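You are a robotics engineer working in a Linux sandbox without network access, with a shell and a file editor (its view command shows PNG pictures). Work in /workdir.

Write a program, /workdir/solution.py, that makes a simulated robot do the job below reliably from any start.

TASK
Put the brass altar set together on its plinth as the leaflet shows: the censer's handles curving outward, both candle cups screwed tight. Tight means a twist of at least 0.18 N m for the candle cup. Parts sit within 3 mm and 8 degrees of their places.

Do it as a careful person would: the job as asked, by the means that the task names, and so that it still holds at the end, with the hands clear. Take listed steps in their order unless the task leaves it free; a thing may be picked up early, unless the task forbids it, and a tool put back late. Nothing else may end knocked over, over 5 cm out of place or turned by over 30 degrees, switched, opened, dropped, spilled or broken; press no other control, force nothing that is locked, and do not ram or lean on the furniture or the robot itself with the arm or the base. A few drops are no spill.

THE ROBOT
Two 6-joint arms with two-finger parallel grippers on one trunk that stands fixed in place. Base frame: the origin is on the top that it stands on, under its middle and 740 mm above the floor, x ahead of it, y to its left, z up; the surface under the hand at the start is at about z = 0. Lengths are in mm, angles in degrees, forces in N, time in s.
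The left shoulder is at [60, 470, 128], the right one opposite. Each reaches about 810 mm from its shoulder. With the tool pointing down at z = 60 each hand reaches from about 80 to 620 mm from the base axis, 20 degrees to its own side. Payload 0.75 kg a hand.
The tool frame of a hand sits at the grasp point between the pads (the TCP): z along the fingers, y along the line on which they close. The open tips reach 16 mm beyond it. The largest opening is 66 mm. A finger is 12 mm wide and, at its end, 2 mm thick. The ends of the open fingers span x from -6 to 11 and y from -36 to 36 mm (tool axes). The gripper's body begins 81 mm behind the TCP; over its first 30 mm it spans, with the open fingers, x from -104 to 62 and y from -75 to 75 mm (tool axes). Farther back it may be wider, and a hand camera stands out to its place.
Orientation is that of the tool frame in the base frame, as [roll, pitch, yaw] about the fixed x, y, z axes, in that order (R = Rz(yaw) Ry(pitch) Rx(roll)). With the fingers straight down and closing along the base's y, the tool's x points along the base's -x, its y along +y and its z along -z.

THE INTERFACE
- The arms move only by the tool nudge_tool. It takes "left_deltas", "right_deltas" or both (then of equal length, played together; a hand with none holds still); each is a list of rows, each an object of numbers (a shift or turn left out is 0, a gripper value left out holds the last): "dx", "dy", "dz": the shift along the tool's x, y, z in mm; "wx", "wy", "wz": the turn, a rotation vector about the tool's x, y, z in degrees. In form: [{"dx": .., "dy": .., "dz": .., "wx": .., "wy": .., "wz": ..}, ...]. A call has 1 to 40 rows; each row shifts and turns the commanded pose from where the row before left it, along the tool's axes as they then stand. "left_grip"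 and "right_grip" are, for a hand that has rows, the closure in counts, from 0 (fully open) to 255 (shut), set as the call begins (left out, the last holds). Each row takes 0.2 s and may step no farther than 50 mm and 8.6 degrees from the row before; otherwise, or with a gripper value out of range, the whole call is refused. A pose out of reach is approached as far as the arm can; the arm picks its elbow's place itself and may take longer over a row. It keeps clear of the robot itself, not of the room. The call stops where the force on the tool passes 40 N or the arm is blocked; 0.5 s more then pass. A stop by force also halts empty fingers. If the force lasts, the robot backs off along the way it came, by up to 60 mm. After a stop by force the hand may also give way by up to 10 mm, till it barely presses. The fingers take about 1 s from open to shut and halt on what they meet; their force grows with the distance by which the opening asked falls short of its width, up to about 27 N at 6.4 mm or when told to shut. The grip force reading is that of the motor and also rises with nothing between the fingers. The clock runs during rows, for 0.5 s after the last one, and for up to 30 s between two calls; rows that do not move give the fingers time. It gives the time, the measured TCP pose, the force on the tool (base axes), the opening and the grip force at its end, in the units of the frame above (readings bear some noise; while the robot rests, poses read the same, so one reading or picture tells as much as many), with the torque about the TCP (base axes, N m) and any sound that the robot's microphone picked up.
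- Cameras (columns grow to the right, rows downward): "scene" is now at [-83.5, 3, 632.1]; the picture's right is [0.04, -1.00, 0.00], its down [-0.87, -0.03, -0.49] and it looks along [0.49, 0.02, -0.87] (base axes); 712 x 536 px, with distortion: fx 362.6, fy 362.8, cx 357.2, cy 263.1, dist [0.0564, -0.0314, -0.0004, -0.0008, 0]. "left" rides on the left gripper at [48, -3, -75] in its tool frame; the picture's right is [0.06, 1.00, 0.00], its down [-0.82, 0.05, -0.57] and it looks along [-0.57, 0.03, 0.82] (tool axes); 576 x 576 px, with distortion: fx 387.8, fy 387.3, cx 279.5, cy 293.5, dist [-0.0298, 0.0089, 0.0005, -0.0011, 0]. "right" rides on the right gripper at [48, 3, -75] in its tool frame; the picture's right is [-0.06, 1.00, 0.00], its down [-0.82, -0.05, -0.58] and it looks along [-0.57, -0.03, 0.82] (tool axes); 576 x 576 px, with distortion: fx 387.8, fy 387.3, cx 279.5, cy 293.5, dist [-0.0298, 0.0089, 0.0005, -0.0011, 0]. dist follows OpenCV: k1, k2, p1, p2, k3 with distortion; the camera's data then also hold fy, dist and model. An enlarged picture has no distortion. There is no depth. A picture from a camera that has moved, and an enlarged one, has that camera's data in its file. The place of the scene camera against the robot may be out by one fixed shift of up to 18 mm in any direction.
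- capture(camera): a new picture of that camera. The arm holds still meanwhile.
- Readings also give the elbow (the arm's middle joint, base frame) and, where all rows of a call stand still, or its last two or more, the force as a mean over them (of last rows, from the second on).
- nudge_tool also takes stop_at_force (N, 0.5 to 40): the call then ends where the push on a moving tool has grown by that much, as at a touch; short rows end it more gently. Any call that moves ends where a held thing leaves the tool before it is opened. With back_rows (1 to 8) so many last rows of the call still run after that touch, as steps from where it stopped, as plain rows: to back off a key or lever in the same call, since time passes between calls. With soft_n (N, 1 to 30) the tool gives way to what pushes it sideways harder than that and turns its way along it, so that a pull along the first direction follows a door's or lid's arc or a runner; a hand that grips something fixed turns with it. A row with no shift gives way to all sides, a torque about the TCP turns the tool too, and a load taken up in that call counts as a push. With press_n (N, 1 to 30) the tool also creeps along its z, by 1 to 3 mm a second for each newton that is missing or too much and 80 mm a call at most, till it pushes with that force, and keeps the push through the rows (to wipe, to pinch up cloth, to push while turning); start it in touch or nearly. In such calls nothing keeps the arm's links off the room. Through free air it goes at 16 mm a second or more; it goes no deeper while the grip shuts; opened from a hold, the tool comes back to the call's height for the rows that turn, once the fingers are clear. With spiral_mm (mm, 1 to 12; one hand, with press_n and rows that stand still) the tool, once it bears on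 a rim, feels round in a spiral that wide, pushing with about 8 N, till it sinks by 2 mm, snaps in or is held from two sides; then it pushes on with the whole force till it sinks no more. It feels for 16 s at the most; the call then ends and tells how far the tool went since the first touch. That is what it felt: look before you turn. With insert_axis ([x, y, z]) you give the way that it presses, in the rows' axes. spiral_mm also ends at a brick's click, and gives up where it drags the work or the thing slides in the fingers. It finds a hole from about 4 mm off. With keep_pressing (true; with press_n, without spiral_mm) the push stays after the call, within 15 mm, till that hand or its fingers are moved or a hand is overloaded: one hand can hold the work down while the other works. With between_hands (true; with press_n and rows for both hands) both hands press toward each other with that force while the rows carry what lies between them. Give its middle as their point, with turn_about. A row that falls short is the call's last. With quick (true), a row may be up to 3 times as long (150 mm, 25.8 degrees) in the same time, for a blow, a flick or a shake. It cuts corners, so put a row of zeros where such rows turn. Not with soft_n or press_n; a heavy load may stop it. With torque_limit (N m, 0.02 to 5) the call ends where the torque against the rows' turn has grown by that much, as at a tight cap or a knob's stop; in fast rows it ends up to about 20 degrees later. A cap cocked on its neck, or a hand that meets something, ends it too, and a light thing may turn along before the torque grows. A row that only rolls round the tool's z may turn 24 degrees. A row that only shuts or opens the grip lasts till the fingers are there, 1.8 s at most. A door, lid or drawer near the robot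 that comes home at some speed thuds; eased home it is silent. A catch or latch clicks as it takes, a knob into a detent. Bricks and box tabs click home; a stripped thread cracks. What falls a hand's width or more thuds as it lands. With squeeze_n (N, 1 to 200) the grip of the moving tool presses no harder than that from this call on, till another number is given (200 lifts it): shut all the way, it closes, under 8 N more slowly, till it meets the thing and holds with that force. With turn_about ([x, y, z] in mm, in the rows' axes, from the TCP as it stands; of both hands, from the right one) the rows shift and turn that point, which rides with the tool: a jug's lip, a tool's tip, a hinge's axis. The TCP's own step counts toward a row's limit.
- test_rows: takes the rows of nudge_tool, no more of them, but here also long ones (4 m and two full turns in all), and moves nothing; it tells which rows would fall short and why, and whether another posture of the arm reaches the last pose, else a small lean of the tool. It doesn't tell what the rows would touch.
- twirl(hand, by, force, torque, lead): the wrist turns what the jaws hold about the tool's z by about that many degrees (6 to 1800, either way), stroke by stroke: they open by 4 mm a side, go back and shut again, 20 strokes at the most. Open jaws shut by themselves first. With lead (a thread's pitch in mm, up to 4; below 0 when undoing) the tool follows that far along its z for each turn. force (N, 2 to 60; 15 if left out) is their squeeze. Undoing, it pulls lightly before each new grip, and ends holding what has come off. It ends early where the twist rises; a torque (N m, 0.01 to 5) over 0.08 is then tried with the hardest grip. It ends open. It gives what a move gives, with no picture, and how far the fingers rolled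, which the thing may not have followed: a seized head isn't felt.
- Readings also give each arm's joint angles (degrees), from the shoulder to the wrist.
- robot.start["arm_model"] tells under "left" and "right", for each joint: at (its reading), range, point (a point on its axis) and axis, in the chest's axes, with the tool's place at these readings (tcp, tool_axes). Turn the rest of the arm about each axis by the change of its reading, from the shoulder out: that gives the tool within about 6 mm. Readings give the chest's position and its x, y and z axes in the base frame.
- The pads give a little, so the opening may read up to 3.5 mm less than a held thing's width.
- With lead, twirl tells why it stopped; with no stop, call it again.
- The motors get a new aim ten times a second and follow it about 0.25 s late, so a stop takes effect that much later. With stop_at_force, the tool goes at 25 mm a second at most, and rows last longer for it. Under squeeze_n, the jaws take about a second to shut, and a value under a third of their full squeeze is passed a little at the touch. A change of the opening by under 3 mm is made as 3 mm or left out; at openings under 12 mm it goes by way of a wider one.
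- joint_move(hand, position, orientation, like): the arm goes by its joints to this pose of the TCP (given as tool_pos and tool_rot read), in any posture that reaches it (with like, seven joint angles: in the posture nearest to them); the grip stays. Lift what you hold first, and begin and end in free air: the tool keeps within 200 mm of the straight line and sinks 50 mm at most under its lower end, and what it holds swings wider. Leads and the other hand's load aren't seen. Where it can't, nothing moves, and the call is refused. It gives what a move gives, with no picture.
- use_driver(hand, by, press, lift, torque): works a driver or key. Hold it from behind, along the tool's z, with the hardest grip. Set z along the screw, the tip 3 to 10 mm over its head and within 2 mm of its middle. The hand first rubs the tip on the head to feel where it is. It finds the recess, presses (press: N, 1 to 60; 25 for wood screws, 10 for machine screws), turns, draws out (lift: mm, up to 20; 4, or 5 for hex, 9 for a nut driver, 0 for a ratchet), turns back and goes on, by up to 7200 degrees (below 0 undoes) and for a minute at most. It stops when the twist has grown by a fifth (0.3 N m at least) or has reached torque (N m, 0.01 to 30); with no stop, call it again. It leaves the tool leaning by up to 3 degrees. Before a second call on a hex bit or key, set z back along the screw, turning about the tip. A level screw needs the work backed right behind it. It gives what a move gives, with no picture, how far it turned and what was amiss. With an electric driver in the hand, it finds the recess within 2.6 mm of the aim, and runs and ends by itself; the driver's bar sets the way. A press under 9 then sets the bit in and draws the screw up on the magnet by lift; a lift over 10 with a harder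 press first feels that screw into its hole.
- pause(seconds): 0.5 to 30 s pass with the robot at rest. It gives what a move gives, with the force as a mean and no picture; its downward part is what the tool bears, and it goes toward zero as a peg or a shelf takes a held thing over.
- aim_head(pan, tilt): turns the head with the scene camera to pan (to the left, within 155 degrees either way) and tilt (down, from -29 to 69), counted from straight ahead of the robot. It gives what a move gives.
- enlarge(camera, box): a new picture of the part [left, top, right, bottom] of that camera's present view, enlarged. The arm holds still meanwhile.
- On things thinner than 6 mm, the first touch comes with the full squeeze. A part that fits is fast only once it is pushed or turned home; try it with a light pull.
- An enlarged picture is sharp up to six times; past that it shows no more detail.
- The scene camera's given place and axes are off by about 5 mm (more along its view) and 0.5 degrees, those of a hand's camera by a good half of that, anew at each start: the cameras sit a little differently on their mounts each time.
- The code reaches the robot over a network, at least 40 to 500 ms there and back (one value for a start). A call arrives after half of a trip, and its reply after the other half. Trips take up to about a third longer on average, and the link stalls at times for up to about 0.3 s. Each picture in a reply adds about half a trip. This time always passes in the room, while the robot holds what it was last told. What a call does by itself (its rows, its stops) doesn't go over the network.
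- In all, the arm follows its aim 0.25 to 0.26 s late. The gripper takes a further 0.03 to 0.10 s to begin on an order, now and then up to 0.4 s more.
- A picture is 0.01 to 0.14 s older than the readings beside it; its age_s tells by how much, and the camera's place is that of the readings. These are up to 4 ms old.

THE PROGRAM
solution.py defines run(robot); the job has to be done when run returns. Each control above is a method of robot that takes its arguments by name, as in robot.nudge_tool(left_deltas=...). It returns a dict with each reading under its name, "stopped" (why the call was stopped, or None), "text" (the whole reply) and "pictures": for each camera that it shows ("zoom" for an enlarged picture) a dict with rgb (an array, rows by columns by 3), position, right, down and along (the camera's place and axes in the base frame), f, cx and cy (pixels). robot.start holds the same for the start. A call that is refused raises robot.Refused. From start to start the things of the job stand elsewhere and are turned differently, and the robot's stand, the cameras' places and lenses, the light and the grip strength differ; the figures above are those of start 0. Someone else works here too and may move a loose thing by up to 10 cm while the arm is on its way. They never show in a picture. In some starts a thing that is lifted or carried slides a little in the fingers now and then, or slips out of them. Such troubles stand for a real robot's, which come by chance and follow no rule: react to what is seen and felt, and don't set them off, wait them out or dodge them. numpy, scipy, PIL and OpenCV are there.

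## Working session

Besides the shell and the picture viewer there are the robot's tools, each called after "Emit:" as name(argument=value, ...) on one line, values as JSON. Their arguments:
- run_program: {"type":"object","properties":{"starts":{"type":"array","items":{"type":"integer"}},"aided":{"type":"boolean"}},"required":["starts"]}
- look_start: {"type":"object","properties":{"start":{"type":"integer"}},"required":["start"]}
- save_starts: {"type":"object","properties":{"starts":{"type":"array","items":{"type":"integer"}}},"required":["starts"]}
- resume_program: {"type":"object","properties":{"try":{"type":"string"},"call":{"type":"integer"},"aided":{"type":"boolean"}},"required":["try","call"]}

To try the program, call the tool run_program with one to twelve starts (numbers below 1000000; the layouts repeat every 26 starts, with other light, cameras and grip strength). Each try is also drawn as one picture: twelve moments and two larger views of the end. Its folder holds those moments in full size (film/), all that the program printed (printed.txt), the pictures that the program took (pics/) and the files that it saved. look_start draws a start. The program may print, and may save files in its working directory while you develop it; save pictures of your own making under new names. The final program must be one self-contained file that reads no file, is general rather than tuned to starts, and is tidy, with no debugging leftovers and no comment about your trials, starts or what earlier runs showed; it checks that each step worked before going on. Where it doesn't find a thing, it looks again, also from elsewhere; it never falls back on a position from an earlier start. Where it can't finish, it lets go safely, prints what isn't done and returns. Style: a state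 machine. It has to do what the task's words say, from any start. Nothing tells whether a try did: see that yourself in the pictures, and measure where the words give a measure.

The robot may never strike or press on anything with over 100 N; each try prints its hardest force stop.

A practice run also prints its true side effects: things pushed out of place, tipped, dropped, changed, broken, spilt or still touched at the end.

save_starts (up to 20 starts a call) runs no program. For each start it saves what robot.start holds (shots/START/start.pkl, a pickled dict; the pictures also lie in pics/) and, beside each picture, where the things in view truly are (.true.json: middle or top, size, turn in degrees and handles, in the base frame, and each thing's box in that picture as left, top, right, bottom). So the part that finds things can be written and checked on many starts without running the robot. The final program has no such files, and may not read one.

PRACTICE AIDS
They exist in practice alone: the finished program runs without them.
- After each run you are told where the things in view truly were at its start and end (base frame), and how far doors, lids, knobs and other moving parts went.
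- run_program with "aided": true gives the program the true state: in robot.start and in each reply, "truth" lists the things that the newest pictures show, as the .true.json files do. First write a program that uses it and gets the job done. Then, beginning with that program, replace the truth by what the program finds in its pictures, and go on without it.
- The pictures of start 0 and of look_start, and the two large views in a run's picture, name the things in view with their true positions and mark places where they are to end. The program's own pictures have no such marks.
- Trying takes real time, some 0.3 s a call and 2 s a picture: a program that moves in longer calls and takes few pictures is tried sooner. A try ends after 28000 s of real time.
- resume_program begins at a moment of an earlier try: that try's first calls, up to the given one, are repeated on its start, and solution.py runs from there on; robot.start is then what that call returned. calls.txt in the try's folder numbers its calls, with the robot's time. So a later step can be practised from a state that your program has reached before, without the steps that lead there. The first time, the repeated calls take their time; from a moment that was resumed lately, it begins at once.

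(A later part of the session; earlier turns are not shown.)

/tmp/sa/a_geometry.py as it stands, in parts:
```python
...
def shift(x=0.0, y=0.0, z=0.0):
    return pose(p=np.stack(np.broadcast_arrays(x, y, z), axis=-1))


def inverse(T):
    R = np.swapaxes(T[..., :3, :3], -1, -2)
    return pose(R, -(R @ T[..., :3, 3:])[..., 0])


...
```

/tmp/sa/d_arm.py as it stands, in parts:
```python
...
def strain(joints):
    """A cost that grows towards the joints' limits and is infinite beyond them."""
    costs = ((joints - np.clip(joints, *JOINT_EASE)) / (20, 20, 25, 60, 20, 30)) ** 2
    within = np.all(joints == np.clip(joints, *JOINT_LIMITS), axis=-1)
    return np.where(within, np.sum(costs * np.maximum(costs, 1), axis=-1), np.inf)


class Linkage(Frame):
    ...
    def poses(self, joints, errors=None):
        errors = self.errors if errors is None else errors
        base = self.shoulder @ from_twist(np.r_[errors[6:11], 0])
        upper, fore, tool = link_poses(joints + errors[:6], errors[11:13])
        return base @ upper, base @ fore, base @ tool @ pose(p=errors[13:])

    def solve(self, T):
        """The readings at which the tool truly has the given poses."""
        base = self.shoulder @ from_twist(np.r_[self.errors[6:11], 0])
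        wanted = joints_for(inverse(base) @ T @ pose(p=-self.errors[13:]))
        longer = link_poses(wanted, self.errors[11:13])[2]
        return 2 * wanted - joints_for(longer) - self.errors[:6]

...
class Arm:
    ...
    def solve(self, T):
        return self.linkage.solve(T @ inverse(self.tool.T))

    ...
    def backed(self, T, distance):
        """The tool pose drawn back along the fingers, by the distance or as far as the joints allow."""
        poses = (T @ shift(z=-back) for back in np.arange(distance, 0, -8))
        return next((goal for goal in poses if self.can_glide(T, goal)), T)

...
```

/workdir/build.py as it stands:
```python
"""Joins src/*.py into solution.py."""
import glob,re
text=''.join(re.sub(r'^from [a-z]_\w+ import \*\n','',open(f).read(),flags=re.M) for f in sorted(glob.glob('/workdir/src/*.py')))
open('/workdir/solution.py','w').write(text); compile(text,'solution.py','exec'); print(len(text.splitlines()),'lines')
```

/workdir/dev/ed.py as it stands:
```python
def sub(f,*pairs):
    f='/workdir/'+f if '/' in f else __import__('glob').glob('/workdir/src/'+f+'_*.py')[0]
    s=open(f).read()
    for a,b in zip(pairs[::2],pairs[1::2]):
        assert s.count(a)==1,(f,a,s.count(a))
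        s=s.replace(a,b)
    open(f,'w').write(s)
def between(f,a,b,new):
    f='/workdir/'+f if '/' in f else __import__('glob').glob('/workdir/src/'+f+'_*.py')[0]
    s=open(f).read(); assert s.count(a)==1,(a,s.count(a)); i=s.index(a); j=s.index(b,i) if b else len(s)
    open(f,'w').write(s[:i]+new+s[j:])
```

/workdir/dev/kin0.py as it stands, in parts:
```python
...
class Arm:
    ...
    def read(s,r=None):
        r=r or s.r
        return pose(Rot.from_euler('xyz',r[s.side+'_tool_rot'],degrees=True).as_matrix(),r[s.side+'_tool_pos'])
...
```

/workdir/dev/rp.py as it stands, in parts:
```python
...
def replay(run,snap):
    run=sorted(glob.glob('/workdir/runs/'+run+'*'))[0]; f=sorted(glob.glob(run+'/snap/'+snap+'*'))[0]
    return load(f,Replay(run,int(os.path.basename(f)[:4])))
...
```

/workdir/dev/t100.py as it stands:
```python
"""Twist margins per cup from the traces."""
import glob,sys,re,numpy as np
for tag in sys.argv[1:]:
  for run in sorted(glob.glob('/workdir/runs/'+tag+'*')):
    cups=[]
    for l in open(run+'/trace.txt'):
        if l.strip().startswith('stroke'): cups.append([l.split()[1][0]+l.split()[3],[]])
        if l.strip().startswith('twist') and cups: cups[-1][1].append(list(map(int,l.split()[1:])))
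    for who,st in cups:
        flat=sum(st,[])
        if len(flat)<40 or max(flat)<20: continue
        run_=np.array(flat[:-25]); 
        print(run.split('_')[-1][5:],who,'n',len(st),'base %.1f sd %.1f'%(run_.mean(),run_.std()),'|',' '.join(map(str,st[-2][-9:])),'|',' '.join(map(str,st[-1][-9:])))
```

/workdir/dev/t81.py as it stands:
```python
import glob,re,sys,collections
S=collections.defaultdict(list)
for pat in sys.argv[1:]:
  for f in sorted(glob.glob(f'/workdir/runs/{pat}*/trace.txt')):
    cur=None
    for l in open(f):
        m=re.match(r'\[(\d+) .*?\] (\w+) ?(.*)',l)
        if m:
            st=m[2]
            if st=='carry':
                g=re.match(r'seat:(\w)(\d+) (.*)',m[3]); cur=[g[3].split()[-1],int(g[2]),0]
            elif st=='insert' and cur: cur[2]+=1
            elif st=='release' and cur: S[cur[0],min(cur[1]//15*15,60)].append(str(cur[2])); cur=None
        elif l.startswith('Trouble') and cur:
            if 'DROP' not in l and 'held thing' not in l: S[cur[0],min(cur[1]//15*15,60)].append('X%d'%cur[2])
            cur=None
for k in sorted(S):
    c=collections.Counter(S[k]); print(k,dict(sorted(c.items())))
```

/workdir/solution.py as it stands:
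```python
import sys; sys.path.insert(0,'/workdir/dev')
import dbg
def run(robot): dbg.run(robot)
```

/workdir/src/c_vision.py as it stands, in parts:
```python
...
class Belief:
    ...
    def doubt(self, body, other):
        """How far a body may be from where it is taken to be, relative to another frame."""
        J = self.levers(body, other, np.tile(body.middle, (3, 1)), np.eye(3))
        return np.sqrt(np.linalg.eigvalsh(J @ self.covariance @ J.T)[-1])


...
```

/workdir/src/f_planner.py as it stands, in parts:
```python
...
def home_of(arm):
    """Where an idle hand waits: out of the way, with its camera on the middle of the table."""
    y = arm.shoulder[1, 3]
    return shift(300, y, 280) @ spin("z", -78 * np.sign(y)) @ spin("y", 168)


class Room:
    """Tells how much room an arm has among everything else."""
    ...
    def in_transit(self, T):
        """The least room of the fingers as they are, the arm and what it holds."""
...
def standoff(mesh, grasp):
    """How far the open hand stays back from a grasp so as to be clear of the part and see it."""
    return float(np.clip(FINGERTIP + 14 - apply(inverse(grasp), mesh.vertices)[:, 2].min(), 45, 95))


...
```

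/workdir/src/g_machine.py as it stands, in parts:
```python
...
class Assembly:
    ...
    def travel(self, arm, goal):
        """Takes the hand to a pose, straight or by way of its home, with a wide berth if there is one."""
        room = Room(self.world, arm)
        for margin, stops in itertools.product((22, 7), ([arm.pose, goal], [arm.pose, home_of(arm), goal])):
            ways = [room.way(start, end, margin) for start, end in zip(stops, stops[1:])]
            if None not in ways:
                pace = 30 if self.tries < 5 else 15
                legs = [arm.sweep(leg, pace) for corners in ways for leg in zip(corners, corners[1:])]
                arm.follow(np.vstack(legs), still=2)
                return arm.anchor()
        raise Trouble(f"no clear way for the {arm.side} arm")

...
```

```bash
cd /workdir; for r in 032 034; do for d in runs/${r}_start*; do grep "^\[" $d/trace.txt | tail -1 | awk '{printf "%s ", $3}'; done; echo; done; cd dev; python - <<'E'
from ed import *
sub('g','''        """Takes the hand to a pose, straight or by way of its home, with a wide berth if there is one."""
        room = Room(self.world, arm)
        for margin, stops in itertools.product((22, 7), ([arm.pose, goal], [arm.pose, home_of(arm), goal])):
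''','''        """Takes the hand to a pose, straight or by way of another, with a wide berth if there is one."""
        room, others = Room(self.world, arm), (shift(z=35) @ goal, goal @ shift(z=-40), home_of(arm))
        routes = [[arm.pose, goal]] + [[arm.pose, T, goal] for T in others if np.isfinite(strain(arm.solve(T)))]
        for margin, stops in itertools.product((22, 7), routes):
''')
E
cat > t120.py <<'E'
"""t120.py RUN snap...: does travel find a way"""
from rp import *
for run,snap in zip(sys.argv[1::2],sys.argv[2::2]):
    A,state=replay(run,snap); w=A.world; mv=A.moves[0]; arm=mv.arm
    if state=='carry': goal=shift(z=PLACES[mv.subject].depth+HOVER)@mv.tool_pose
    else:
        part=mv.subject; goal=arm.backed(mv.tool_pose, standoff(part.mesh, inverse(part.world) @ mv.tool_pose)+40*(w.belief.doubt(part,arm.camera)>4))
    room=Room(w,arm); t=time.time()
    def follow(path,still): print('way',len(path),'rooms',[int(room.in_transit(T)) for T in arm.linkage.poses(path)[2]][-22:],'%.1fs'%(time.time()-t))
    arm.follow=follow; arm.anchor=lambda:None
    try: A.travel(arm,goal)
    except Trouble as e: print(e)
E
python t120.py 034_start167 0978_reach 034_start167 0972_reach 034_start175 0380_carry 034_start175 0387_carry
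```

```text
4300r] 3242r] 3131r] 3105r] 3875r] 3373r] 3121r] 3127r] 2910r] 3591r] 3377r] 3705r] 
4209r] 4214r] 4710r] 3913r] 4729r] 4198r] 4268r] 3993r] 3980r] 4825r] 3694r] 4638r] 
way 50 rooms [25, 25, 25, 25, 25, 22, 19, 16, 15, 13, 11, 10, 10, 11, 12, 12, 9, 7, 6, 6, 6, 7] 1.0s
no clear way for the left arm
way 56 rooms [20, 20, 21, 21, 21, 21, 22, 22, 22, 22, 22, 22, 22, 21, 19, 15, 10, 6, 5, 5, 5, 5] 1.3s
way 68 rooms [14, 12, 13, 15, 17, 17, 17, 19, 21, 21, 22, 22, 21, 20, 18, 14, 10, 6, 5, 5, 5, 5] 1.7s
```

```bash
cd /workdir/dev; cat > t121.py <<'E'
"""how often the in-hand search goes beyond its first start, and how align went afterwards"""
import re,glob,sys,collections
c=collections.Counter(); n=collections.Counter()
for run in sorted(glob.glob('/workdir/runs/'+sys.argv[1]+'*')):
    blocks=re.split(r'\n(?=\[\d+ )',open(run+'/trace.txt').read())
    names=[b.split()[3] for b in blocks]
    for i,b in enumerate(blocks):
        if names[i]=='grasp':
            looks=re.findall(r'look \d+ s\S+ +(?:NOT )?(\w+)',b)
            if looks:
                n[looks[0]]+=1
                if len(looks)>1: c[looks[0]]+=1
        if names[i]=='align' and i+1<len(names) and names[i+1]!='insert':
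            print(run[-3:],b.split()[0],'align ->',names[i+1],re.findall(r'offset (\[.*?\])',b)[:1],blocks[i-1].split('\n')[0][-30:])
print({k:f'{c[k]}/{n[k]}' for k in n})
E
python t121.py 034; echo; python t121.py 032 | grep -c align; python t81.py 034 | tail -15 | cut -c1-200; python t100.py 034 | tail -5 | cut -c1-250
```

```text
{'foot': '2/24', 'stand': '0/15', 'bowl': '1/14', 'lid': '1/12', 'handle': '3/28', 'stem': '0/25', 'dish': '0/24', 'cup': '0/29'}

5
('dish', 0) {'1': 20}
('dish', 15) {'1': 4}
('foot', 0) {'1': 20}
('foot', 15) {'1': 3}
('foot', 30) {'1': 1}
('handle', 0) {'1': 14, '2': 1, '3': 1}
('handle', 15) {'1': 3, 'X0': 2}
('handle', 30) {'1': 4, '3': 1}
('lid', 0) {'1': 9}
('lid', 15) {'1': 3}
('stand', 0) {'1': 10, '2': 1}
('stand', 15) {'1': 1}
('stem', 0) {'1': 16}
('stem', 15) {'1': 6}
('stem', 30) {'1': 2}
175 r0 n 7 base 5.3 sd 2.0 | 3 9 4 4 7 10 24 23 24 | 5 -1 8 29 31
189 l0 n 8 base 3.8 sd 3.5 | 24 31 | 14 29 36
189 l0 n 8 base 5.5 sd 2.8 | 23 29 28 | 27 29 26
190 r20 n 14 base 4.2 sd 4.4 | 27 22 24 | 15 1 18 29 32
190 l0 n 8 base 5.4 sd 2.3 | 18 22 23 24 30 | 15 15 14 11 31 39
```

```bash
cd /workdir; python build.py && python dev/lint.py x; rm -rf old/src_035; cp -r src old/src_035; cp solution.py old/solution_035.py; head -30 solution.py; grep -nE "open\(|import " solution.py
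```

```text
2426 lines
undefined set()
no attr set()
unused [] []
long []
"""Puts the brass altar set together on its plinth, in the order of the leaflet.

Each kind of thing has a small 3D model. Fitting the models' edges to the pictures keeps up one belief about where
the things are and about the errors of the arms and the cameras. A planner chooses the grasps, with a hand-over or
a set-down on the way where one grasp will not do. The state machine, Assembly, stands at the end of the file:

    begin -> survey -> calibrate -> survey -> choose
    choose -> reach -> grasp -> decide                  takes a part
    decide -> carry -> align -> insert -> release       seats it
    decide -> hand_over | set_down                      changes the grasp first
    choose -> reach_for_cup -> screw -> leave_cup       screws a cup tight
    choose -> search | examine -> survey                looks again for a part
    choose -> inspect | give_up -> report               ends
    any state in trouble -> recover -> survey
"""

import copy
import itertools
from collections import namedtuple
from contextlib import suppress
from functools import cached_property

import cv2
import numpy as np
from scipy.spatial import KDTree
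from scipy.spatial.transform import Rotation


# ---------------------------------------------------------------- poses (mm, degrees)

17:import copy
18:import itertools
19:from collections import namedtuple
20:from contextlib import suppress
21:from functools import cached_property
23:import cv2
24:import numpy as np
25:from scipy.spatial import KDTree
26:from scipy.spatial.transform import Rotation
```

Emit:
run_program(starts=[176,177,178,179,180,181,182,183,184,185,186,187])

```text
start 176: the program ran to its end; ended at 1973 s after 1330 calls; force stops 0; side effects: none; picture: runs/035_start176/film.png
truly, at the start (base frame, mm): altar plinth middle [418.0, 97.0, 15.0], turned -90.0 degrees; censer stand middle [189.0, 182.0, 19.0], turned -32.0 degrees; censer bowl middle [249.0, -152.0, 36.0], turned 0.0 degrees; censer lid middle [548.0, 399.0, 31.0], turned -17.0 degrees; censer handle middle [492.0, -225.0, 16.0], turned -40.0 degrees; candlestick foot middle [199.0, 436.0, 55.0], turned -30.0 degrees; candlestick stem middle [289.0, 386.0, 28.0], turned 18.0 degrees; drip dish middle [415.0, 347.0, 8.0], turned 124.0 degrees; censer handle middle [524.0, -147.0, 6.0], turned 170.0 degrees; candlestick foot middle [391.0, -209.0, 55.0], turned -86.0 degrees; candlestick stem middle [135.0, -108.0, 28.0], turned -171.0 degrees; drip dish middle [386.0, -310.0, 8.0], turned 67.0 degrees; candle cup middle [357.0, 461.0, 13.0], turned -173.0 degrees; candle cup middle [305.0, 111.0, 13.0], turned 42.0 degrees; handle block middle [465.0, -180.0, 12.0], turned -90.0 degrees
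truly, at the end (base frame, mm): altar plinth middle [418.0, 97.0, 15.0], turned -90.0 degrees; censer stand middle [418.0, 97.0, 43.0], turned 90.0 degrees; censer bowl middle [418.0, 97.0, 86.0], turned 89.0 degrees; censer lid middle [418.0, 97.0, 146.0], turned -91.0 degrees; censer handle middle [417.0, 26.0, 122.0], turned -91.0 degrees; candlestick foot middle [418.0, 232.0, 79.0], turned 179.0 degrees; candlestick stem middle [418.0, 232.0, 86.0], turned -100.0 degrees; drip dish middle [418.0, 232.0, 122.0], turned 137.0 degrees; censer handle middle [419.0, 168.0, 122.0], turned 89.0 degrees; candlestick foot middle [417.0, -38.0, 79.0], turned -92.0 degrees; candlestick stem middle [417.0, -38.0, 86.0], turned -159.0 degrees; drip dish middle [418.0, -38.0, 122.0], turned 22.0 degrees; candle cup middle [418.0, 232.0, 140.0], turned 47.0 degrees; candle cup middle [417.0, -38.0, 140.0], turned 178.0 degrees; handle block middle [463.0, -180.0, 12.0], turned -91.0 degrees
The altar set is together.

start 177: the program ran to its end; ended at 2007 s after 1321 calls; force stops 0; side effects: none; picture: runs/035_start177/film.png
truly, at the start (base frame, mm): altar plinth middle [459.0, 68.0, 15.0], turned -94.0 degrees; censer stand middle [320.0, 165.0, 19.0], turned 4.0 degrees; censer bowl middle [318.0, 42.0, 36.0], turned 72.0 degrees; censer lid middle [499.0, 357.0, 31.0], turned -176.0 degrees; censer handle middle [221.0, -133.0, 6.0], turned 130.0 degrees; candlestick foot middle [197.0, 36.0, 55.0], turned -78.0 degrees; candlestick stem middle [211.0, 116.0, 28.0], turned 19.0 degrees; drip dish middle [193.0, 198.0, 8.0], turned 41.0 degrees; censer handle middle [582.0, -279.0, 6.0], turned 145.0 degrees; candlestick foot middle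 [137.0, -181.0, 55.0], turned 79.0 degrees; candlestick stem middle [560.0, -174.0, 28.0], turned 38.0 degrees; drip dish middle [264.0, -239.0, 8.0], turned 8.0 degrees; candle cup middle [238.0, 282.0, 13.0], turned 37.0 degrees; candle cup middle [317.0, -97.0, 13.0], turned -36.0 degrees; handle block middle [465.0, -230.0, 12.0], turned -90.0 degrees; altar set leaflet middle [668.0, 78.0, 133.0], turned -90.0 degrees
truly, at the end (base frame, mm): altar plinth middle [459.0, 68.0, 15.0], turned -94.0 degrees; censer stand middle [459.0, 68.0, 43.0], turned 86.0 degrees; censer bowl middle [460.0, 68.0, 86.0], turned 86.0 degrees; censer lid middle [459.0, 68.0, 146.0], turned 86.0 degrees; censer handle middle [464.0, 138.0, 122.0], turned 86.0 degrees; candlestick foot middle [468.0, 203.0, 79.0], turned -5.0 degrees; candlestick stem middle [468.0, 203.0, 86.0], turned -102.0 degrees; drip dish middle [469.0, 203.0, 122.0], turned 141.0 degrees; censer handle middle [455.0, -3.0, 122.0], turned -94.0 degrees; candlestick foot middle [450.0, -66.0, 79.0], turned 175.0 degrees; candlestick stem middle [449.0, -66.0, 86.0], turned 34.0 degrees; drip dish middle [449.0, -66.0, 122.0], turned -118.0 degrees; candle cup middle [468.0, 203.0, 140.0], turned 42.0 degrees; candle cup middle [450.0, -66.0, 140.0], turned -122.0 degrees; handle block middle [465.0, -230.0, 12.0], turned -90.0 degrees
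Trouble in 'grasp': the right arm was stopped: stopped in row 6 (right hand): the held thing left the tool; the commanded pose is now the measured one
The altar set is together.

start 178: the program ran to its end; ended at 1855 s after 1285 calls; force stops 0; side effects: none; picture: runs/035_start178/film.png
truly, at the start (base frame, mm): altar plinth middle [404.0, 135.0, 15.0], turned -93.0 degrees; censer stand middle [68.0, 286.0, 19.0], turned -17.0 degrees; censer bowl middle [240.0, -58.0, 36.0], turned -29.0 degrees; censer lid middle [432.0, 463.0, 31.0], turned 115.0 degrees; censer handle middle [236.0, -184.0, 6.0], turned 39.0 degrees; candlestick foot middle [296.0, 270.0, 55.0], turned 96.0 degrees; candlestick stem middle [463.0, 362.0, 28.0], turned -81.0 degrees; drip dish middle [210.0, 354.0, 8.0], turned 119.0 degrees; censer handle middle [512.0, -101.0, 6.0], turned -12.0 degrees; candlestick foot middle [450.0, -303.0, 55.0], turned 11.0 degrees; candlestick stem middle [191.0, -306.0, 28.0], turned -66.0 degrees; drip dish middle [266.0, 90.0, 8.0], turned -134.0 degrees; candle cup middle [383.0, 362.0, 13.0], turned -32.0 degrees; candle cup middle [334.0, -166.0, 13.0], turned -21.0 degrees; handle block middle [465.0, -180.0, 12.0], turned -90.0 degrees; altar set leaflet middle [666.0, 128.0, 133.0], turned -88.0 degrees
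truly, at the end (base frame, mm): altar plinth middle [404.0, 134.0, 15.0], turned -93.0 degrees; censer stand middle [404.0, 134.0, 43.0], turned 87.0 degrees; censer bowl middle [404.0, 134.0, 86.0], turned -93.0 degrees; censer lid middle [404.0, 133.0, 146.0], turned 87.0 degrees; censer handle middle [408.0, 204.0, 122.0], turned 87.0 degrees; candlestick foot middle [412.0, 269.0, 79.0], turned -4.0 degrees; candlestick stem middle [412.0, 269.0, 86.0], turned 152.0 degrees; drip dish middle [396.0, 0.0, 122.0], turned -19.0 degrees; censer handle middle [399.0, 63.0, 122.0], turned -93.0 degrees; candlestick foot middle [397.0, -1.0, 79.0], turned 86.0 degrees; candlestick stem middle [397.0, -1.0, 86.0], turned 48.0 degrees; drip dish middle [412.0, 269.0, 122.0], turned -94.0 degrees; candle cup middle [412.0, 269.0, 140.0], turned 33.0 degrees; candle cup middle [397.0, -1.0, 140.0], turned -174.0 degrees; handle block middle [465.0, -180.0, 12.0], turned -90.0 degrees
The altar set is together.

start 179: the program ran to its end; ended at 2121 s after 1295 calls; force stops 0; side effects: none; picture: runs/035_start179/film.png
truly, at the start (base frame, mm): altar plinth middle [399.0, 158.0, 15.0], turned -96.0 degrees; censer stand middle [298.0, 500.0, 19.0], turned 5.0 degrees; censer bowl middle [228.0, 82.0, 36.0], turned 167.0 degrees; censer lid middle [562.0, 447.0, 31.0], turned -109.0 degrees; censer handle middle [231.0, -252.0, 6.0], turned 68.0 degrees; candlestick foot middle [204.0, 208.0, 55.0], turned 74.0 degrees; candlestick stem middle [340.0, 413.0, 28.0], turned -11.0 degrees; drip dish middle [197.0, 478.0, 8.0], turned -166.0 degrees; censer handle middle [519.0, -134.0, 6.0], turned -9.0 degrees; candlestick foot middle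 [410.0, -285.0, 55.0], turned 88.0 degrees; candlestick stem middle [310.0, -121.0, 28.0], turned 144.0 degrees; drip dish middle [198.0, -111.0, 8.0], turned -132.0 degrees; candle cup middle [260.0, 312.0, 13.0], turned -60.0 degrees; candle cup middle [340.0, -228.0, 13.0], turned 19.0 degrees; handle block middle [415.0, -130.0, 12.0], turned -90.0 degrees; altar set leaflet middle [596.0, 136.0, 133.0], turned -91.0 degrees
truly, at the end (base frame, mm): altar plinth middle [399.0, 157.0, 15.0], turned -96.0 degrees; censer stand middle [398.0, 158.0, 43.0], turned -96.0 degrees; censer bowl middle [399.0, 157.0, 86.0], turned -96.0 degrees; censer lid middle [399.0, 157.0, 146.0], turned -96.0 degrees; censer handle middle [406.0, 227.0, 122.0], turned 84.0 degrees; candlestick foot middle [413.0, 292.0, 79.0], turned 83.0 degrees; candlestick stem middle [413.0, 292.0, 86.0], turned -75.0 degrees; drip dish middle [385.0, 23.0, 122.0], turned 26.0 degrees; censer handle middle [392.0, 87.0, 122.0], turned -96.0 degrees; candlestick foot middle [385.0, 23.0, 79.0], turned 83.0 degrees; candlestick stem middle [385.0, 23.0, 86.0], turned 108.0 degrees; drip dish middle [413.0, 292.0, 122.0], turned 131.0 degrees; candle cup middle [413.0, 292.0, 140.0], turned 51.0 degrees; candle cup middle [385.0, 23.0, 140.0], turned 164.0 degrees; handle block middle [415.0, -130.0, 12.0], turned -90.0 degrees
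The altar set is together.

start 180: the program ran to its end; ended at 2186 s after 1479 calls; force stops 0; side effects: none; picture: runs/035_start180/film.png
truly, at the start (base frame, mm): altar plinth middle [455.0, 95.0, 15.0], turned -98.0 degrees; censer stand middle [313.0, 209.0, 19.0], turned 38.0 degrees; censer bowl middle [277.0, -10.0, 36.0], turned -71.0 degrees; censer lid middle [477.0, 419.0, 31.0], turned 55.0 degrees; censer handle middle [257.0, -227.0, 6.0], turned -82.0 degrees; candlestick foot middle [339.0, 598.0, 55.0], turned -70.0 degrees; candlestick stem middle [293.0, 434.0, 28.0], turned -116.0 degrees; drip dish middle [282.0, 350.0, 8.0], turned 120.0 degrees; censer handle middle [382.0, -199.0, 6.0], turned -27.0 degrees; candlestick foot middle [291.0, -132.0, 55.0], turned 178.0 degrees; candlestick stem middle [526.0, -261.0, 28.0], turned 146.0 degrees; drip dish middle [353.0, -363.0, 8.0], turned 124.0 degrees; candle cup middle [147.0, 292.0, 13.0], turned 66.0 degrees; candle cup middle [570.0, -139.0, 13.0], turned -125.0 degrees; handle block middle [465.0, -180.0, 12.0], turned -90.0 degrees
truly, at the end (base frame, mm): altar plinth middle [454.0, 95.0, 15.0], turned -98.0 degrees; censer stand middle [454.0, 96.0, 43.0], turned -98.0 degrees; censer bowl middle [454.0, 96.0, 86.0], turned -98.0 degrees; censer lid middle [453.0, 96.0, 146.0], turned -98.0 degrees; censer handle middle [464.0, 166.0, 122.0], turned 82.0 degrees; candlestick foot middle [472.0, 229.0, 79.0], turned -9.0 degrees; candlestick stem middle [472.0, 229.0, 86.0], turned 180.0 degrees; drip dish middle [473.0, 229.0, 122.0], turned 159.0 degrees; censer handle middle [444.0, 26.0, 122.0], turned -98.0 degrees; candlestick foot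 middle [437.0, -38.0, 79.0], turned -99.0 degrees; candlestick stem middle [437.0, -38.0, 86.0], turned -151.0 degrees; drip dish middle [436.0, -38.0, 122.0], turned 68.0 degrees; candle cup middle [472.0, 229.0, 140.0], turned 39.0 degrees; candle cup middle [437.0, -38.0, 140.0], turned -62.0 degrees; handle block middle [465.0, -180.0, 12.0], turned -90.0 degrees
Trouble in 'grasp': the right arm was stopped: stopped in row 6 (right hand): the held thing left the tool; the commanded pose is now the measured one
Trouble in 'carry': no clear way for the left arm
Trouble in 'carry': no clear way for the left arm
The altar set is together.

start 181: the program ran to its end; ended at 2273 s after 1209 calls; force stops 0; side effects: none; picture: runs/035_start181/film.png
truly, at the start (base frame, mm): altar plinth middle [370.0, 50.0, 15.0], turned -90.0 degrees; censer stand middle [220.0, 238.0, 19.0], turned -146.0 degrees; censer bowl middle [176.0, -52.0, 36.0], turned 106.0 degrees; censer lid middle [383.0, 338.0, 31.0], turned -68.0 degrees; censer handle middle [564.0, -311.0, 6.0], turned -76.0 degrees; candlestick foot middle [60.0, 326.0, 55.0], turned -57.0 degrees; candlestick stem middle [240.0, 69.0, 28.0], turned -110.0 degrees; drip dish middle [490.0, 341.0, 8.0], turned 154.0 degrees; censer handle middle [508.0, -320.0, 6.0], turned 159.0 degrees; candlestick foot middle [217.0, -181.0, 55.0], turned -101.0 degrees; candlestick stem middle [458.0, -21.0, 28.0], turned -79.0 degrees; drip dish middle [100.0, -225.0, 8.0], turned 104.0 degrees; candle cup middle [150.0, 83.0, 13.0], turned -107.0 degrees; candle cup middle [141.0, -350.0, 13.0], turned -129.0 degrees; handle block middle [415.0, -230.0, 12.0], turned -90.0 degrees; altar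 set leaflet middle [607.0, 42.0, 133.0], turned -94.0 degrees
truly, at the end (base frame, mm): altar plinth middle [370.0, 50.0, 15.0], turned -90.0 degrees; censer stand middle [370.0, 50.0, 43.0], turned 90.0 degrees; censer bowl middle [370.0, 50.0, 86.0], turned 89.0 degrees; censer lid middle [369.0, 50.0, 146.0], turned -91.0 degrees; censer handle middle [371.0, 121.0, 122.0], turned 89.0 degrees; candlestick foot middle [371.0, 185.0, 79.0], turned -1.0 degrees; candlestick stem middle [370.0, 185.0, 86.0], turned 6.0 degrees; drip dish middle [370.0, 185.0, 122.0], turned -29.0 degrees; censer handle middle [369.0, -20.0, 122.0], turned -91.0 degrees; candlestick foot middle [370.0, -85.0, 79.0], turned 179.0 degrees; candlestick stem middle [370.0, -86.0, 86.0], turned -68.0 degrees; drip dish middle [370.0, -85.0, 122.0], turned 13.0 degrees; candle cup middle [371.0, 185.0, 140.0], turned -163.0 degrees; candle cup middle [370.0, -85.0, 140.0], turned 177.0 degrees; handle block middle [415.0, -230.0, 12.0], turned -90.0 degrees
The altar set is together.

start 182: the program ran to its end; ended at 1853 s after 1286 calls; force stops 0; side effects: none; picture: runs/035_start182/film.png
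truly, at the start (base frame, mm): altar plinth middle [420.0, 100.0, 15.0], turned -90.0 degrees; censer stand middle [151.0, 304.0, 19.0], turned 72.0 degrees; censer bowl middle [212.0, 77.0, 36.0], turned 46.0 degrees; censer lid middle [416.0, 400.0, 31.0], turned -174.0 degrees; censer handle middle [522.0, -101.0, 6.0], turned 143.0 degrees; candlestick foot middle [538.0, 372.0, 55.0], turned -16.0 degrees; candlestick stem middle [325.0, 80.0, 28.0], turned 75.0 degrees; drip dish middle [69.0, 273.0, 8.0], turned -179.0 degrees; censer handle middle [112.0, -69.0, 6.0], turned 169.0 degrees; candlestick foot middle [265.0, -203.0, 55.0], turned 44.0 degrees; candlestick stem middle [273.0, -77.0, 28.0], turned 18.0 degrees; drip dish middle [257.0, -318.0, 8.0], turned -73.0 degrees; candle cup middle [340.0, 326.0, 13.0], turned -150.0 degrees; candle cup middle [389.0, -239.0, 13.0], turned -123.0 degrees; handle block middle [465.0, -180.0, 12.0], turned -90.0 degrees; altar set leaflet middle [659.0, 61.0, 133.0], turned -90.0 degrees
truly, at the end (base frame, mm): altar plinth middle [420.0, 100.0, 15.0], turned -90.0 degrees; censer stand middle [419.0, 100.0, 43.0], turned -90.0 degrees; censer bowl middle [420.0, 101.0, 86.0], turned -90.0 degrees; censer lid middle [420.0, 101.0, 146.0], turned 90.0 degrees; censer handle middle [420.0, 30.0, 122.0], turned -90.0 degrees; candlestick foot middle [420.0, 235.0, 79.0], turned -91.0 degrees; candlestick stem middle [420.0, 235.0, 86.0], turned -103.0 degrees; drip dish middle [419.0, 235.0, 122.0], turned 162.0 degrees; censer handle middle [420.0, 171.0, 122.0], turned 90.0 degrees; candlestick foot middle [420.0, -35.0, 79.0], turned -91.0 degrees; candlestick stem middle [419.0, -35.0, 86.0], turned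 -40.0 degrees; drip dish middle [420.0, -35.0, 122.0], turned 164.0 degrees; candle cup middle [420.0, 235.0, 140.0], turned 43.0 degrees; candle cup middle [420.0, -35.0, 140.0], turned -94.0 degrees; handle block middle [465.0, -180.0, 12.0], turned -90.0 degrees
The altar set is together.

start 183: the program ran to its end; ended at 2269 s after 1347 calls; force stops 0; side effects: none; picture: runs/035_start183/film.png
truly, at the start (base frame, mm): altar plinth middle [433.0, 61.0, 15.0], turned -89.0 degrees; censer stand middle [110.0, 127.0, 19.0], turned 45.0 degrees; censer bowl middle [196.0, 0.0, 36.0], turned 147.0 degrees; censer lid middle [510.0, 345.0, 31.0], turned -144.0 degrees; censer handle middle [328.0, 95.0, 6.0], turned 91.0 degrees; candlestick foot middle [280.0, 185.0, 55.0], turned 120.0 degrees; candlestick stem middle [299.0, 362.0, 28.0], turned 48.0 degrees; drip dish middle [170.0, 221.0, 8.0], turned 103.0 degrees; censer handle middle [464.0, -353.0, 6.0], turned -74.0 degrees; candlestick foot middle [336.0, -199.0, 55.0], turned -148.0 degrees; candlestick stem middle [331.0, 309.0, 28.0], turned 1.0 degrees; drip dish middle [279.0, -289.0, 8.0], turned -173.0 degrees; candle cup middle [211.0, 366.0, 13.0], turned -12.0 degrees; candle cup middle [283.0, -95.0, 13.0], turned 102.0 degrees; handle block middle [415.0, -230.0, 12.0], turned -90.0 degrees; altar set leaflet middle [616.0, 52.0, 133.0], turned -88.0 degrees
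truly, at the end (base frame, mm): altar plinth middle [433.0, 61.0, 15.0], turned -89.0 degrees; censer stand middle [434.0, 61.0, 43.0], turned -89.0 degrees; censer bowl middle [433.0, 61.0, 86.0], turned 91.0 degrees; censer lid middle [434.0, 61.0, 146.0], turned -89.0 degrees; censer handle middle [435.0, -9.0, 122.0], turned -89.0 degrees; candlestick foot middle [431.0, 196.0, 79.0], turned 179.0 degrees; candlestick stem middle [431.0, 196.0, 86.0], turned -71.0 degrees; drip dish middle [431.0, 196.0, 122.0], turned -169.0 degrees; censer handle middle [431.0, 132.0, 122.0], turned 91.0 degrees; candlestick foot middle [435.0, -74.0, 79.0], turned 179.0 degrees; candlestick stem middle [434.0, -74.0, 86.0], turned -113.0 degrees; drip dish middle [434.0, -74.0, 122.0], turned 94.0 degrees; candle cup middle [431.0, 196.0, 140.0], turned 58.0 degrees; candle cup middle [435.0, -74.0, 140.0], turned -89.0 degrees; handle block middle [415.0, -230.0, 12.0], turned -90.0 degrees
The altar set is together.

start 184: the program ran to its end; ended at 2426 s after 1342 calls; force stops 0; side effects: none; picture: runs/035_start184/film.png
truly, at the start (base frame, mm): altar plinth middle [420.0, 100.0, 15.0], turned -90.0 degrees; censer stand middle [227.0, 250.0, 19.0], turned 20.0 degrees; censer bowl middle [252.0, 11.0, 36.0], turned -97.0 degrees; censer lid middle [443.0, 525.0, 31.0], turned -176.0 degrees; censer handle middle [593.0, -200.0, 6.0], turned -56.0 degrees; candlestick foot middle [336.0, 421.0, 55.0], turned -103.0 degrees; candlestick stem middle [365.0, 346.0, 28.0], turned 128.0 degrees; drip dish middle [227.0, 376.0, 8.0], turned 13.0 degrees; censer handle middle [508.0, 13.0, 6.0], turned 157.0 degrees; candlestick foot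 middle [375.0, -245.0, 55.0], turned 3.0 degrees; candlestick stem middle [317.0, -165.0, 28.0], turned 120.0 degrees; drip dish middle [240.0, -343.0, 8.0], turned 48.0 degrees; candle cup middle [444.0, 328.0, 13.0], turned -166.0 degrees; candle cup middle [102.0, -160.0, 13.0], turned 144.0 degrees; handle block middle [465.0, -180.0, 12.0], turned -90.0 degrees; altar set leaflet middle [661.0, 121.0, 133.0], turned -88.0 degrees
truly, at the end (base frame, mm): altar plinth middle [420.0, 100.0, 15.0], turned -90.0 degrees; censer stand middle [420.0, 100.0, 43.0], turned 90.0 degrees; censer bowl middle [420.0, 100.0, 86.0], turned -90.0 degrees; censer lid middle [420.0, 100.0, 146.0], turned 90.0 degrees; censer handle middle [420.0, 29.0, 122.0], turned -90.0 degrees; candlestick foot middle [420.0, 235.0, 79.0], turned -91.0 degrees; candlestick stem middle [420.0, 235.0, 86.0], turned 72.0 degrees; drip dish middle [420.0, 235.0, 122.0], turned 148.0 degrees; censer handle middle [419.0, 170.0, 122.0], turned 90.0 degrees; candlestick foot middle [420.0, -35.0, 79.0], turned 179.0 degrees; candlestick stem middle [420.0, -35.0, 86.0], turned 178.0 degrees; drip dish middle [420.0, -34.0, 122.0], turned 3.0 degrees; candle cup middle [420.0, 235.0, 140.0], turned 42.0 degrees; candle cup middle [420.0, -35.0, 140.0], turned -114.0 degrees; handle block middle [465.0, -180.0, 12.0], turned -90.0 degrees
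The altar set is together.

start 185: the program ran to its end; ended at 2147 s after 1309 calls; force stops 0; side effects: none; picture: runs/035_start185/film.png
truly, at the start (base frame, mm): altar plinth middle [403.0, 135.0, 15.0], turned -89.0 degrees; censer stand middle [277.0, 316.0, 19.0], turned 82.0 degrees; censer bowl middle [264.0, 181.0, 36.0], turned -111.0 degrees; censer lid middle [459.0, 421.0, 31.0], turned 1.0 degrees; censer handle middle [601.0, -219.0, 6.0], turned 140.0 degrees; candlestick foot middle [185.0, 327.0, 55.0], turned -151.0 degrees; candlestick stem middle [463.0, 552.0, 28.0], turned -55.0 degrees; drip dish middle [266.0, 449.0, 8.0], turned 76.0 degrees; censer handle middle [173.0, 19.0, 6.0], turned 160.0 degrees; candlestick foot middle [380.0, -212.0, 55.0], turned -123.0 degrees; candlestick stem middle [64.0, -54.0, 28.0], turned -22.0 degrees; drip dish middle [385.0, -122.0, 8.0], turned 18.0 degrees; candle cup middle [353.0, 470.0, 13.0], turned -51.0 degrees; candle cup middle [295.0, -143.0, 13.0], turned 4.0 degrees; handle block middle [465.0, -130.0, 12.0], turned -90.0 degrees
truly, at the end (base frame, mm): altar plinth middle [403.0, 135.0, 15.0], turned -90.0 degrees; censer stand middle [402.0, 135.0, 43.0], turned -90.0 degrees; censer bowl middle [403.0, 135.0, 86.0], turned 90.0 degrees; censer lid middle [403.0, 135.0, 146.0], turned 90.0 degrees; censer handle middle [404.0, 65.0, 122.0], turned -90.0 degrees; candlestick foot middle [402.0, 270.0, 79.0], turned 179.0 degrees; candlestick stem middle [401.0, 270.0, 86.0], turned -117.0 degrees; drip dish middle [401.0, 270.0, 122.0], turned -162.0 degrees; censer handle middle [402.0, 206.0, 122.0], turned 90.0 degrees; candlestick foot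 middle [404.0, 0.0, 79.0], turned 179.0 degrees; candlestick stem middle [403.0, -1.0, 86.0], turned -67.0 degrees; drip dish middle [404.0, 0.0, 122.0], turned -86.0 degrees; candle cup middle [402.0, 270.0, 140.0], turned 61.0 degrees; candle cup middle [404.0, 0.0, 140.0], turned -89.0 degrees
The altar set is together.

start 186: the program ran to its end; ended at 2097 s after 1371 calls; force stops 0; side effects: none; picture: runs/035_start186/film.png
truly, at the start (base frame, mm): altar plinth middle [454.0, 97.0, 15.0], turned -89.0 degrees; censer stand middle [290.0, 242.0, 19.0], turned -118.0 degrees; censer bowl middle [301.0, 112.0, 36.0], turned -89.0 degrees; censer lid middle [510.0, 467.0, 31.0], turned 155.0 degrees; censer handle middle [543.0, -173.0, 6.0], turned -68.0 degrees; candlestick foot middle [173.0, 54.0, 55.0], turned 165.0 degrees; candlestick stem middle [448.0, 355.0, 28.0], turned 175.0 degrees; drip dish middle [193.0, 326.0, 8.0], turned -23.0 degrees; censer handle middle [376.0, -159.0, 12.0], turned -14.0 degrees; candlestick foot middle [283.0, -199.0, 55.0], turned -11.0 degrees; candlestick stem middle [209.0, -23.0, 28.0], turned -126.0 degrees; drip dish middle [650.0, -171.0, 8.0], turned -104.0 degrees; candle cup middle [349.0, 530.0, 13.0], turned -26.0 degrees; handle block middle [406.0, -183.0, 12.0], turned -90.0 degrees; altar set leaflet middle [655.0, 100.0, 133.0], turned -90.0 degrees
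truly, at the end (base frame, mm): altar plinth middle [454.0, 97.0, 15.0], turned -89.0 degrees; censer stand middle [454.0, 97.0, 43.0], turned 91.0 degrees; censer bowl middle [454.0, 97.0, 86.0], turned 92.0 degrees; censer lid middle [453.0, 97.0, 146.0], turned 92.0 degrees; censer handle middle [451.0, 168.0, 122.0], turned 92.0 degrees; candlestick foot middle [452.0, 232.0, 79.0], turned 0.0 degrees; candlestick stem middle [452.0, 232.0, 86.0], turned 116.0 degrees; drip dish middle [451.0, 232.0, 122.0], turned 111.0 degrees; censer handle middle [456.0, 27.0, 122.0], turned -88.0 degrees; candlestick foot middle [456.0, -38.0, 79.0], turned 90.0 degrees; candlestick stem middle [456.0, -38.0, 86.0], turned -127.0 degrees; drip dish middle [456.0, -38.0, 122.0], turned -131.0 degrees; candle cup middle [452.0, 232.0, 140.0], turned 48.0 degrees; candle cup middle [456.0, -38.0, 140.0], turned -179.0 degrees; handle block middle [406.0, -183.0, 12.0], turned -91.0 degrees
Trouble in 'carry': the left arm was stopped: stopped in row 1 (left hand): the held thing left the tool; the commanded pose is now the measured one
The altar set is together.

start 187: the program ran to its end; ended at 2080 s after 1357 calls; force stops 0; side effects: none; picture: runs/035_start187/film.png
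truly, at the start (base frame, mm): altar plinth middle [419.0, 122.0, 15.0], turned -93.0 degrees; censer stand middle [241.0, 175.0, 19.0], turned -13.0 degrees; censer bowl middle [245.0, 51.0, 36.0], turned -168.0 degrees; censer lid middle [410.0, 527.0, 31.0], turned -154.0 degrees; censer handle middle [521.0, 41.0, 6.0], turned -1.0 degrees; candlestick foot middle [416.0, 394.0, 55.0], turned 26.0 degrees; candlestick stem middle [186.0, 378.0, 28.0], turned 159.0 degrees; drip dish middle [148.0, 256.0, 8.0], turned -15.0 degrees; censer handle middle [566.0, -282.0, 6.0], turned 65.0 degrees; candlestick foot middle [287.0, -204.0, 55.0], turned 108.0 degrees; candlestick stem middle [390.0, -121.0, 28.0], turned 158.0 degrees; drip dish middle [355.0, -312.0, 8.0], turned 88.0 degrees; candle cup middle [573.0, 455.0, 13.0], turned -163.0 degrees; candle cup middle [443.0, -324.0, 13.0], turned 111.0 degrees; handle block middle [465.0, -180.0, 12.0], turned -90.0 degrees
truly, at the end (base frame, mm): altar plinth middle [419.0, 122.0, 15.0], turned -93.0 degrees; censer stand middle [418.0, 123.0, 43.0], turned -93.0 degrees; censer bowl middle [418.0, 123.0, 86.0], turned -94.0 degrees; censer lid middle [418.0, 123.0, 146.0], turned -93.0 degrees; censer handle middle [414.0, 52.0, 122.0], turned -94.0 degrees; candlestick foot middle [427.0, 257.0, 79.0], turned 85.0 degrees; candlestick stem middle [427.0, 257.0, 86.0], turned -131.0 degrees; drip dish middle [426.0, 256.0, 122.0], turned -155.0 degrees; censer handle middle [423.0, 193.0, 122.0], turned 86.0 degrees; candlestick foot middle [411.0, -13.0, 79.0], turned 85.0 degrees; candlestick stem middle [411.0, -12.0, 86.0], turned -115.0 degrees; drip dish middle [411.0, -13.0, 122.0], turned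 8.0 degrees; candle cup middle [427.0, 257.0, 140.0], turned 20.0 degrees; candle cup middle [411.0, -13.0, 140.0], turned -110.0 degrees; handle block middle [465.0, -180.0, 12.0], turned -90.0 degrees
Trouble in 'carry': the left arm was stopped: stopped in row 24 (left hand): the held thing left the tool; the commanded pose is now the measured one
The altar set is together.
```

```bash
cd /workdir; cmp solution.py old/solution_035.py && cmp solution.py runs/035_start187/solution.py && echo "solution.py is the file that ran"; cat dev/t103.py; cd dev; python t103.py 035; ls -l /tmp/x.png; cat ../runs/035_start180/printed.txt | cut -c1-160
```

```text
solution.py is the file that ran
"""Montage of the closing scene close-ups of a run."""
import glob,sys,os,cv2,numpy as np
ims=[]
for run in sorted(glob.glob('/workdir/runs/'+sys.argv[1]+'*')):
    fs=sorted(glob.glob(run+'/pics/*.png'),key=lambda f:int(os.path.basename(f).split('_')[0]))
    im=cv2.imread(fs[-3]); h=im.shape[0]; im=cv2.resize(im[h//5:h*4//5],(480,288),interpolation=cv2.INTER_AREA)
    cv2.putText(im,run.split('start')[-1],(6,280),0,.7,(255,255,255),2); ims.append(im)
ims+=[ims[0]*0]*(-len(ims)%3)
cv2.imwrite('/tmp/x.png',np.vstack([np.hstack(ims[i:i+3]) for i in range(0,len(ims),3)]))
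-rw-r--r-- 1 agent agent 2417026 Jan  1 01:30 /tmp/x.png
Trouble in 'grasp': the right arm was stopped: stopped in row 6 (right hand): the held thing left the tool; the commanded pose is now the measured one
Trouble in 'carry': no clear way for the left arm
Trouble in 'carry': no clear way for the left arm
The altar set is together.
```

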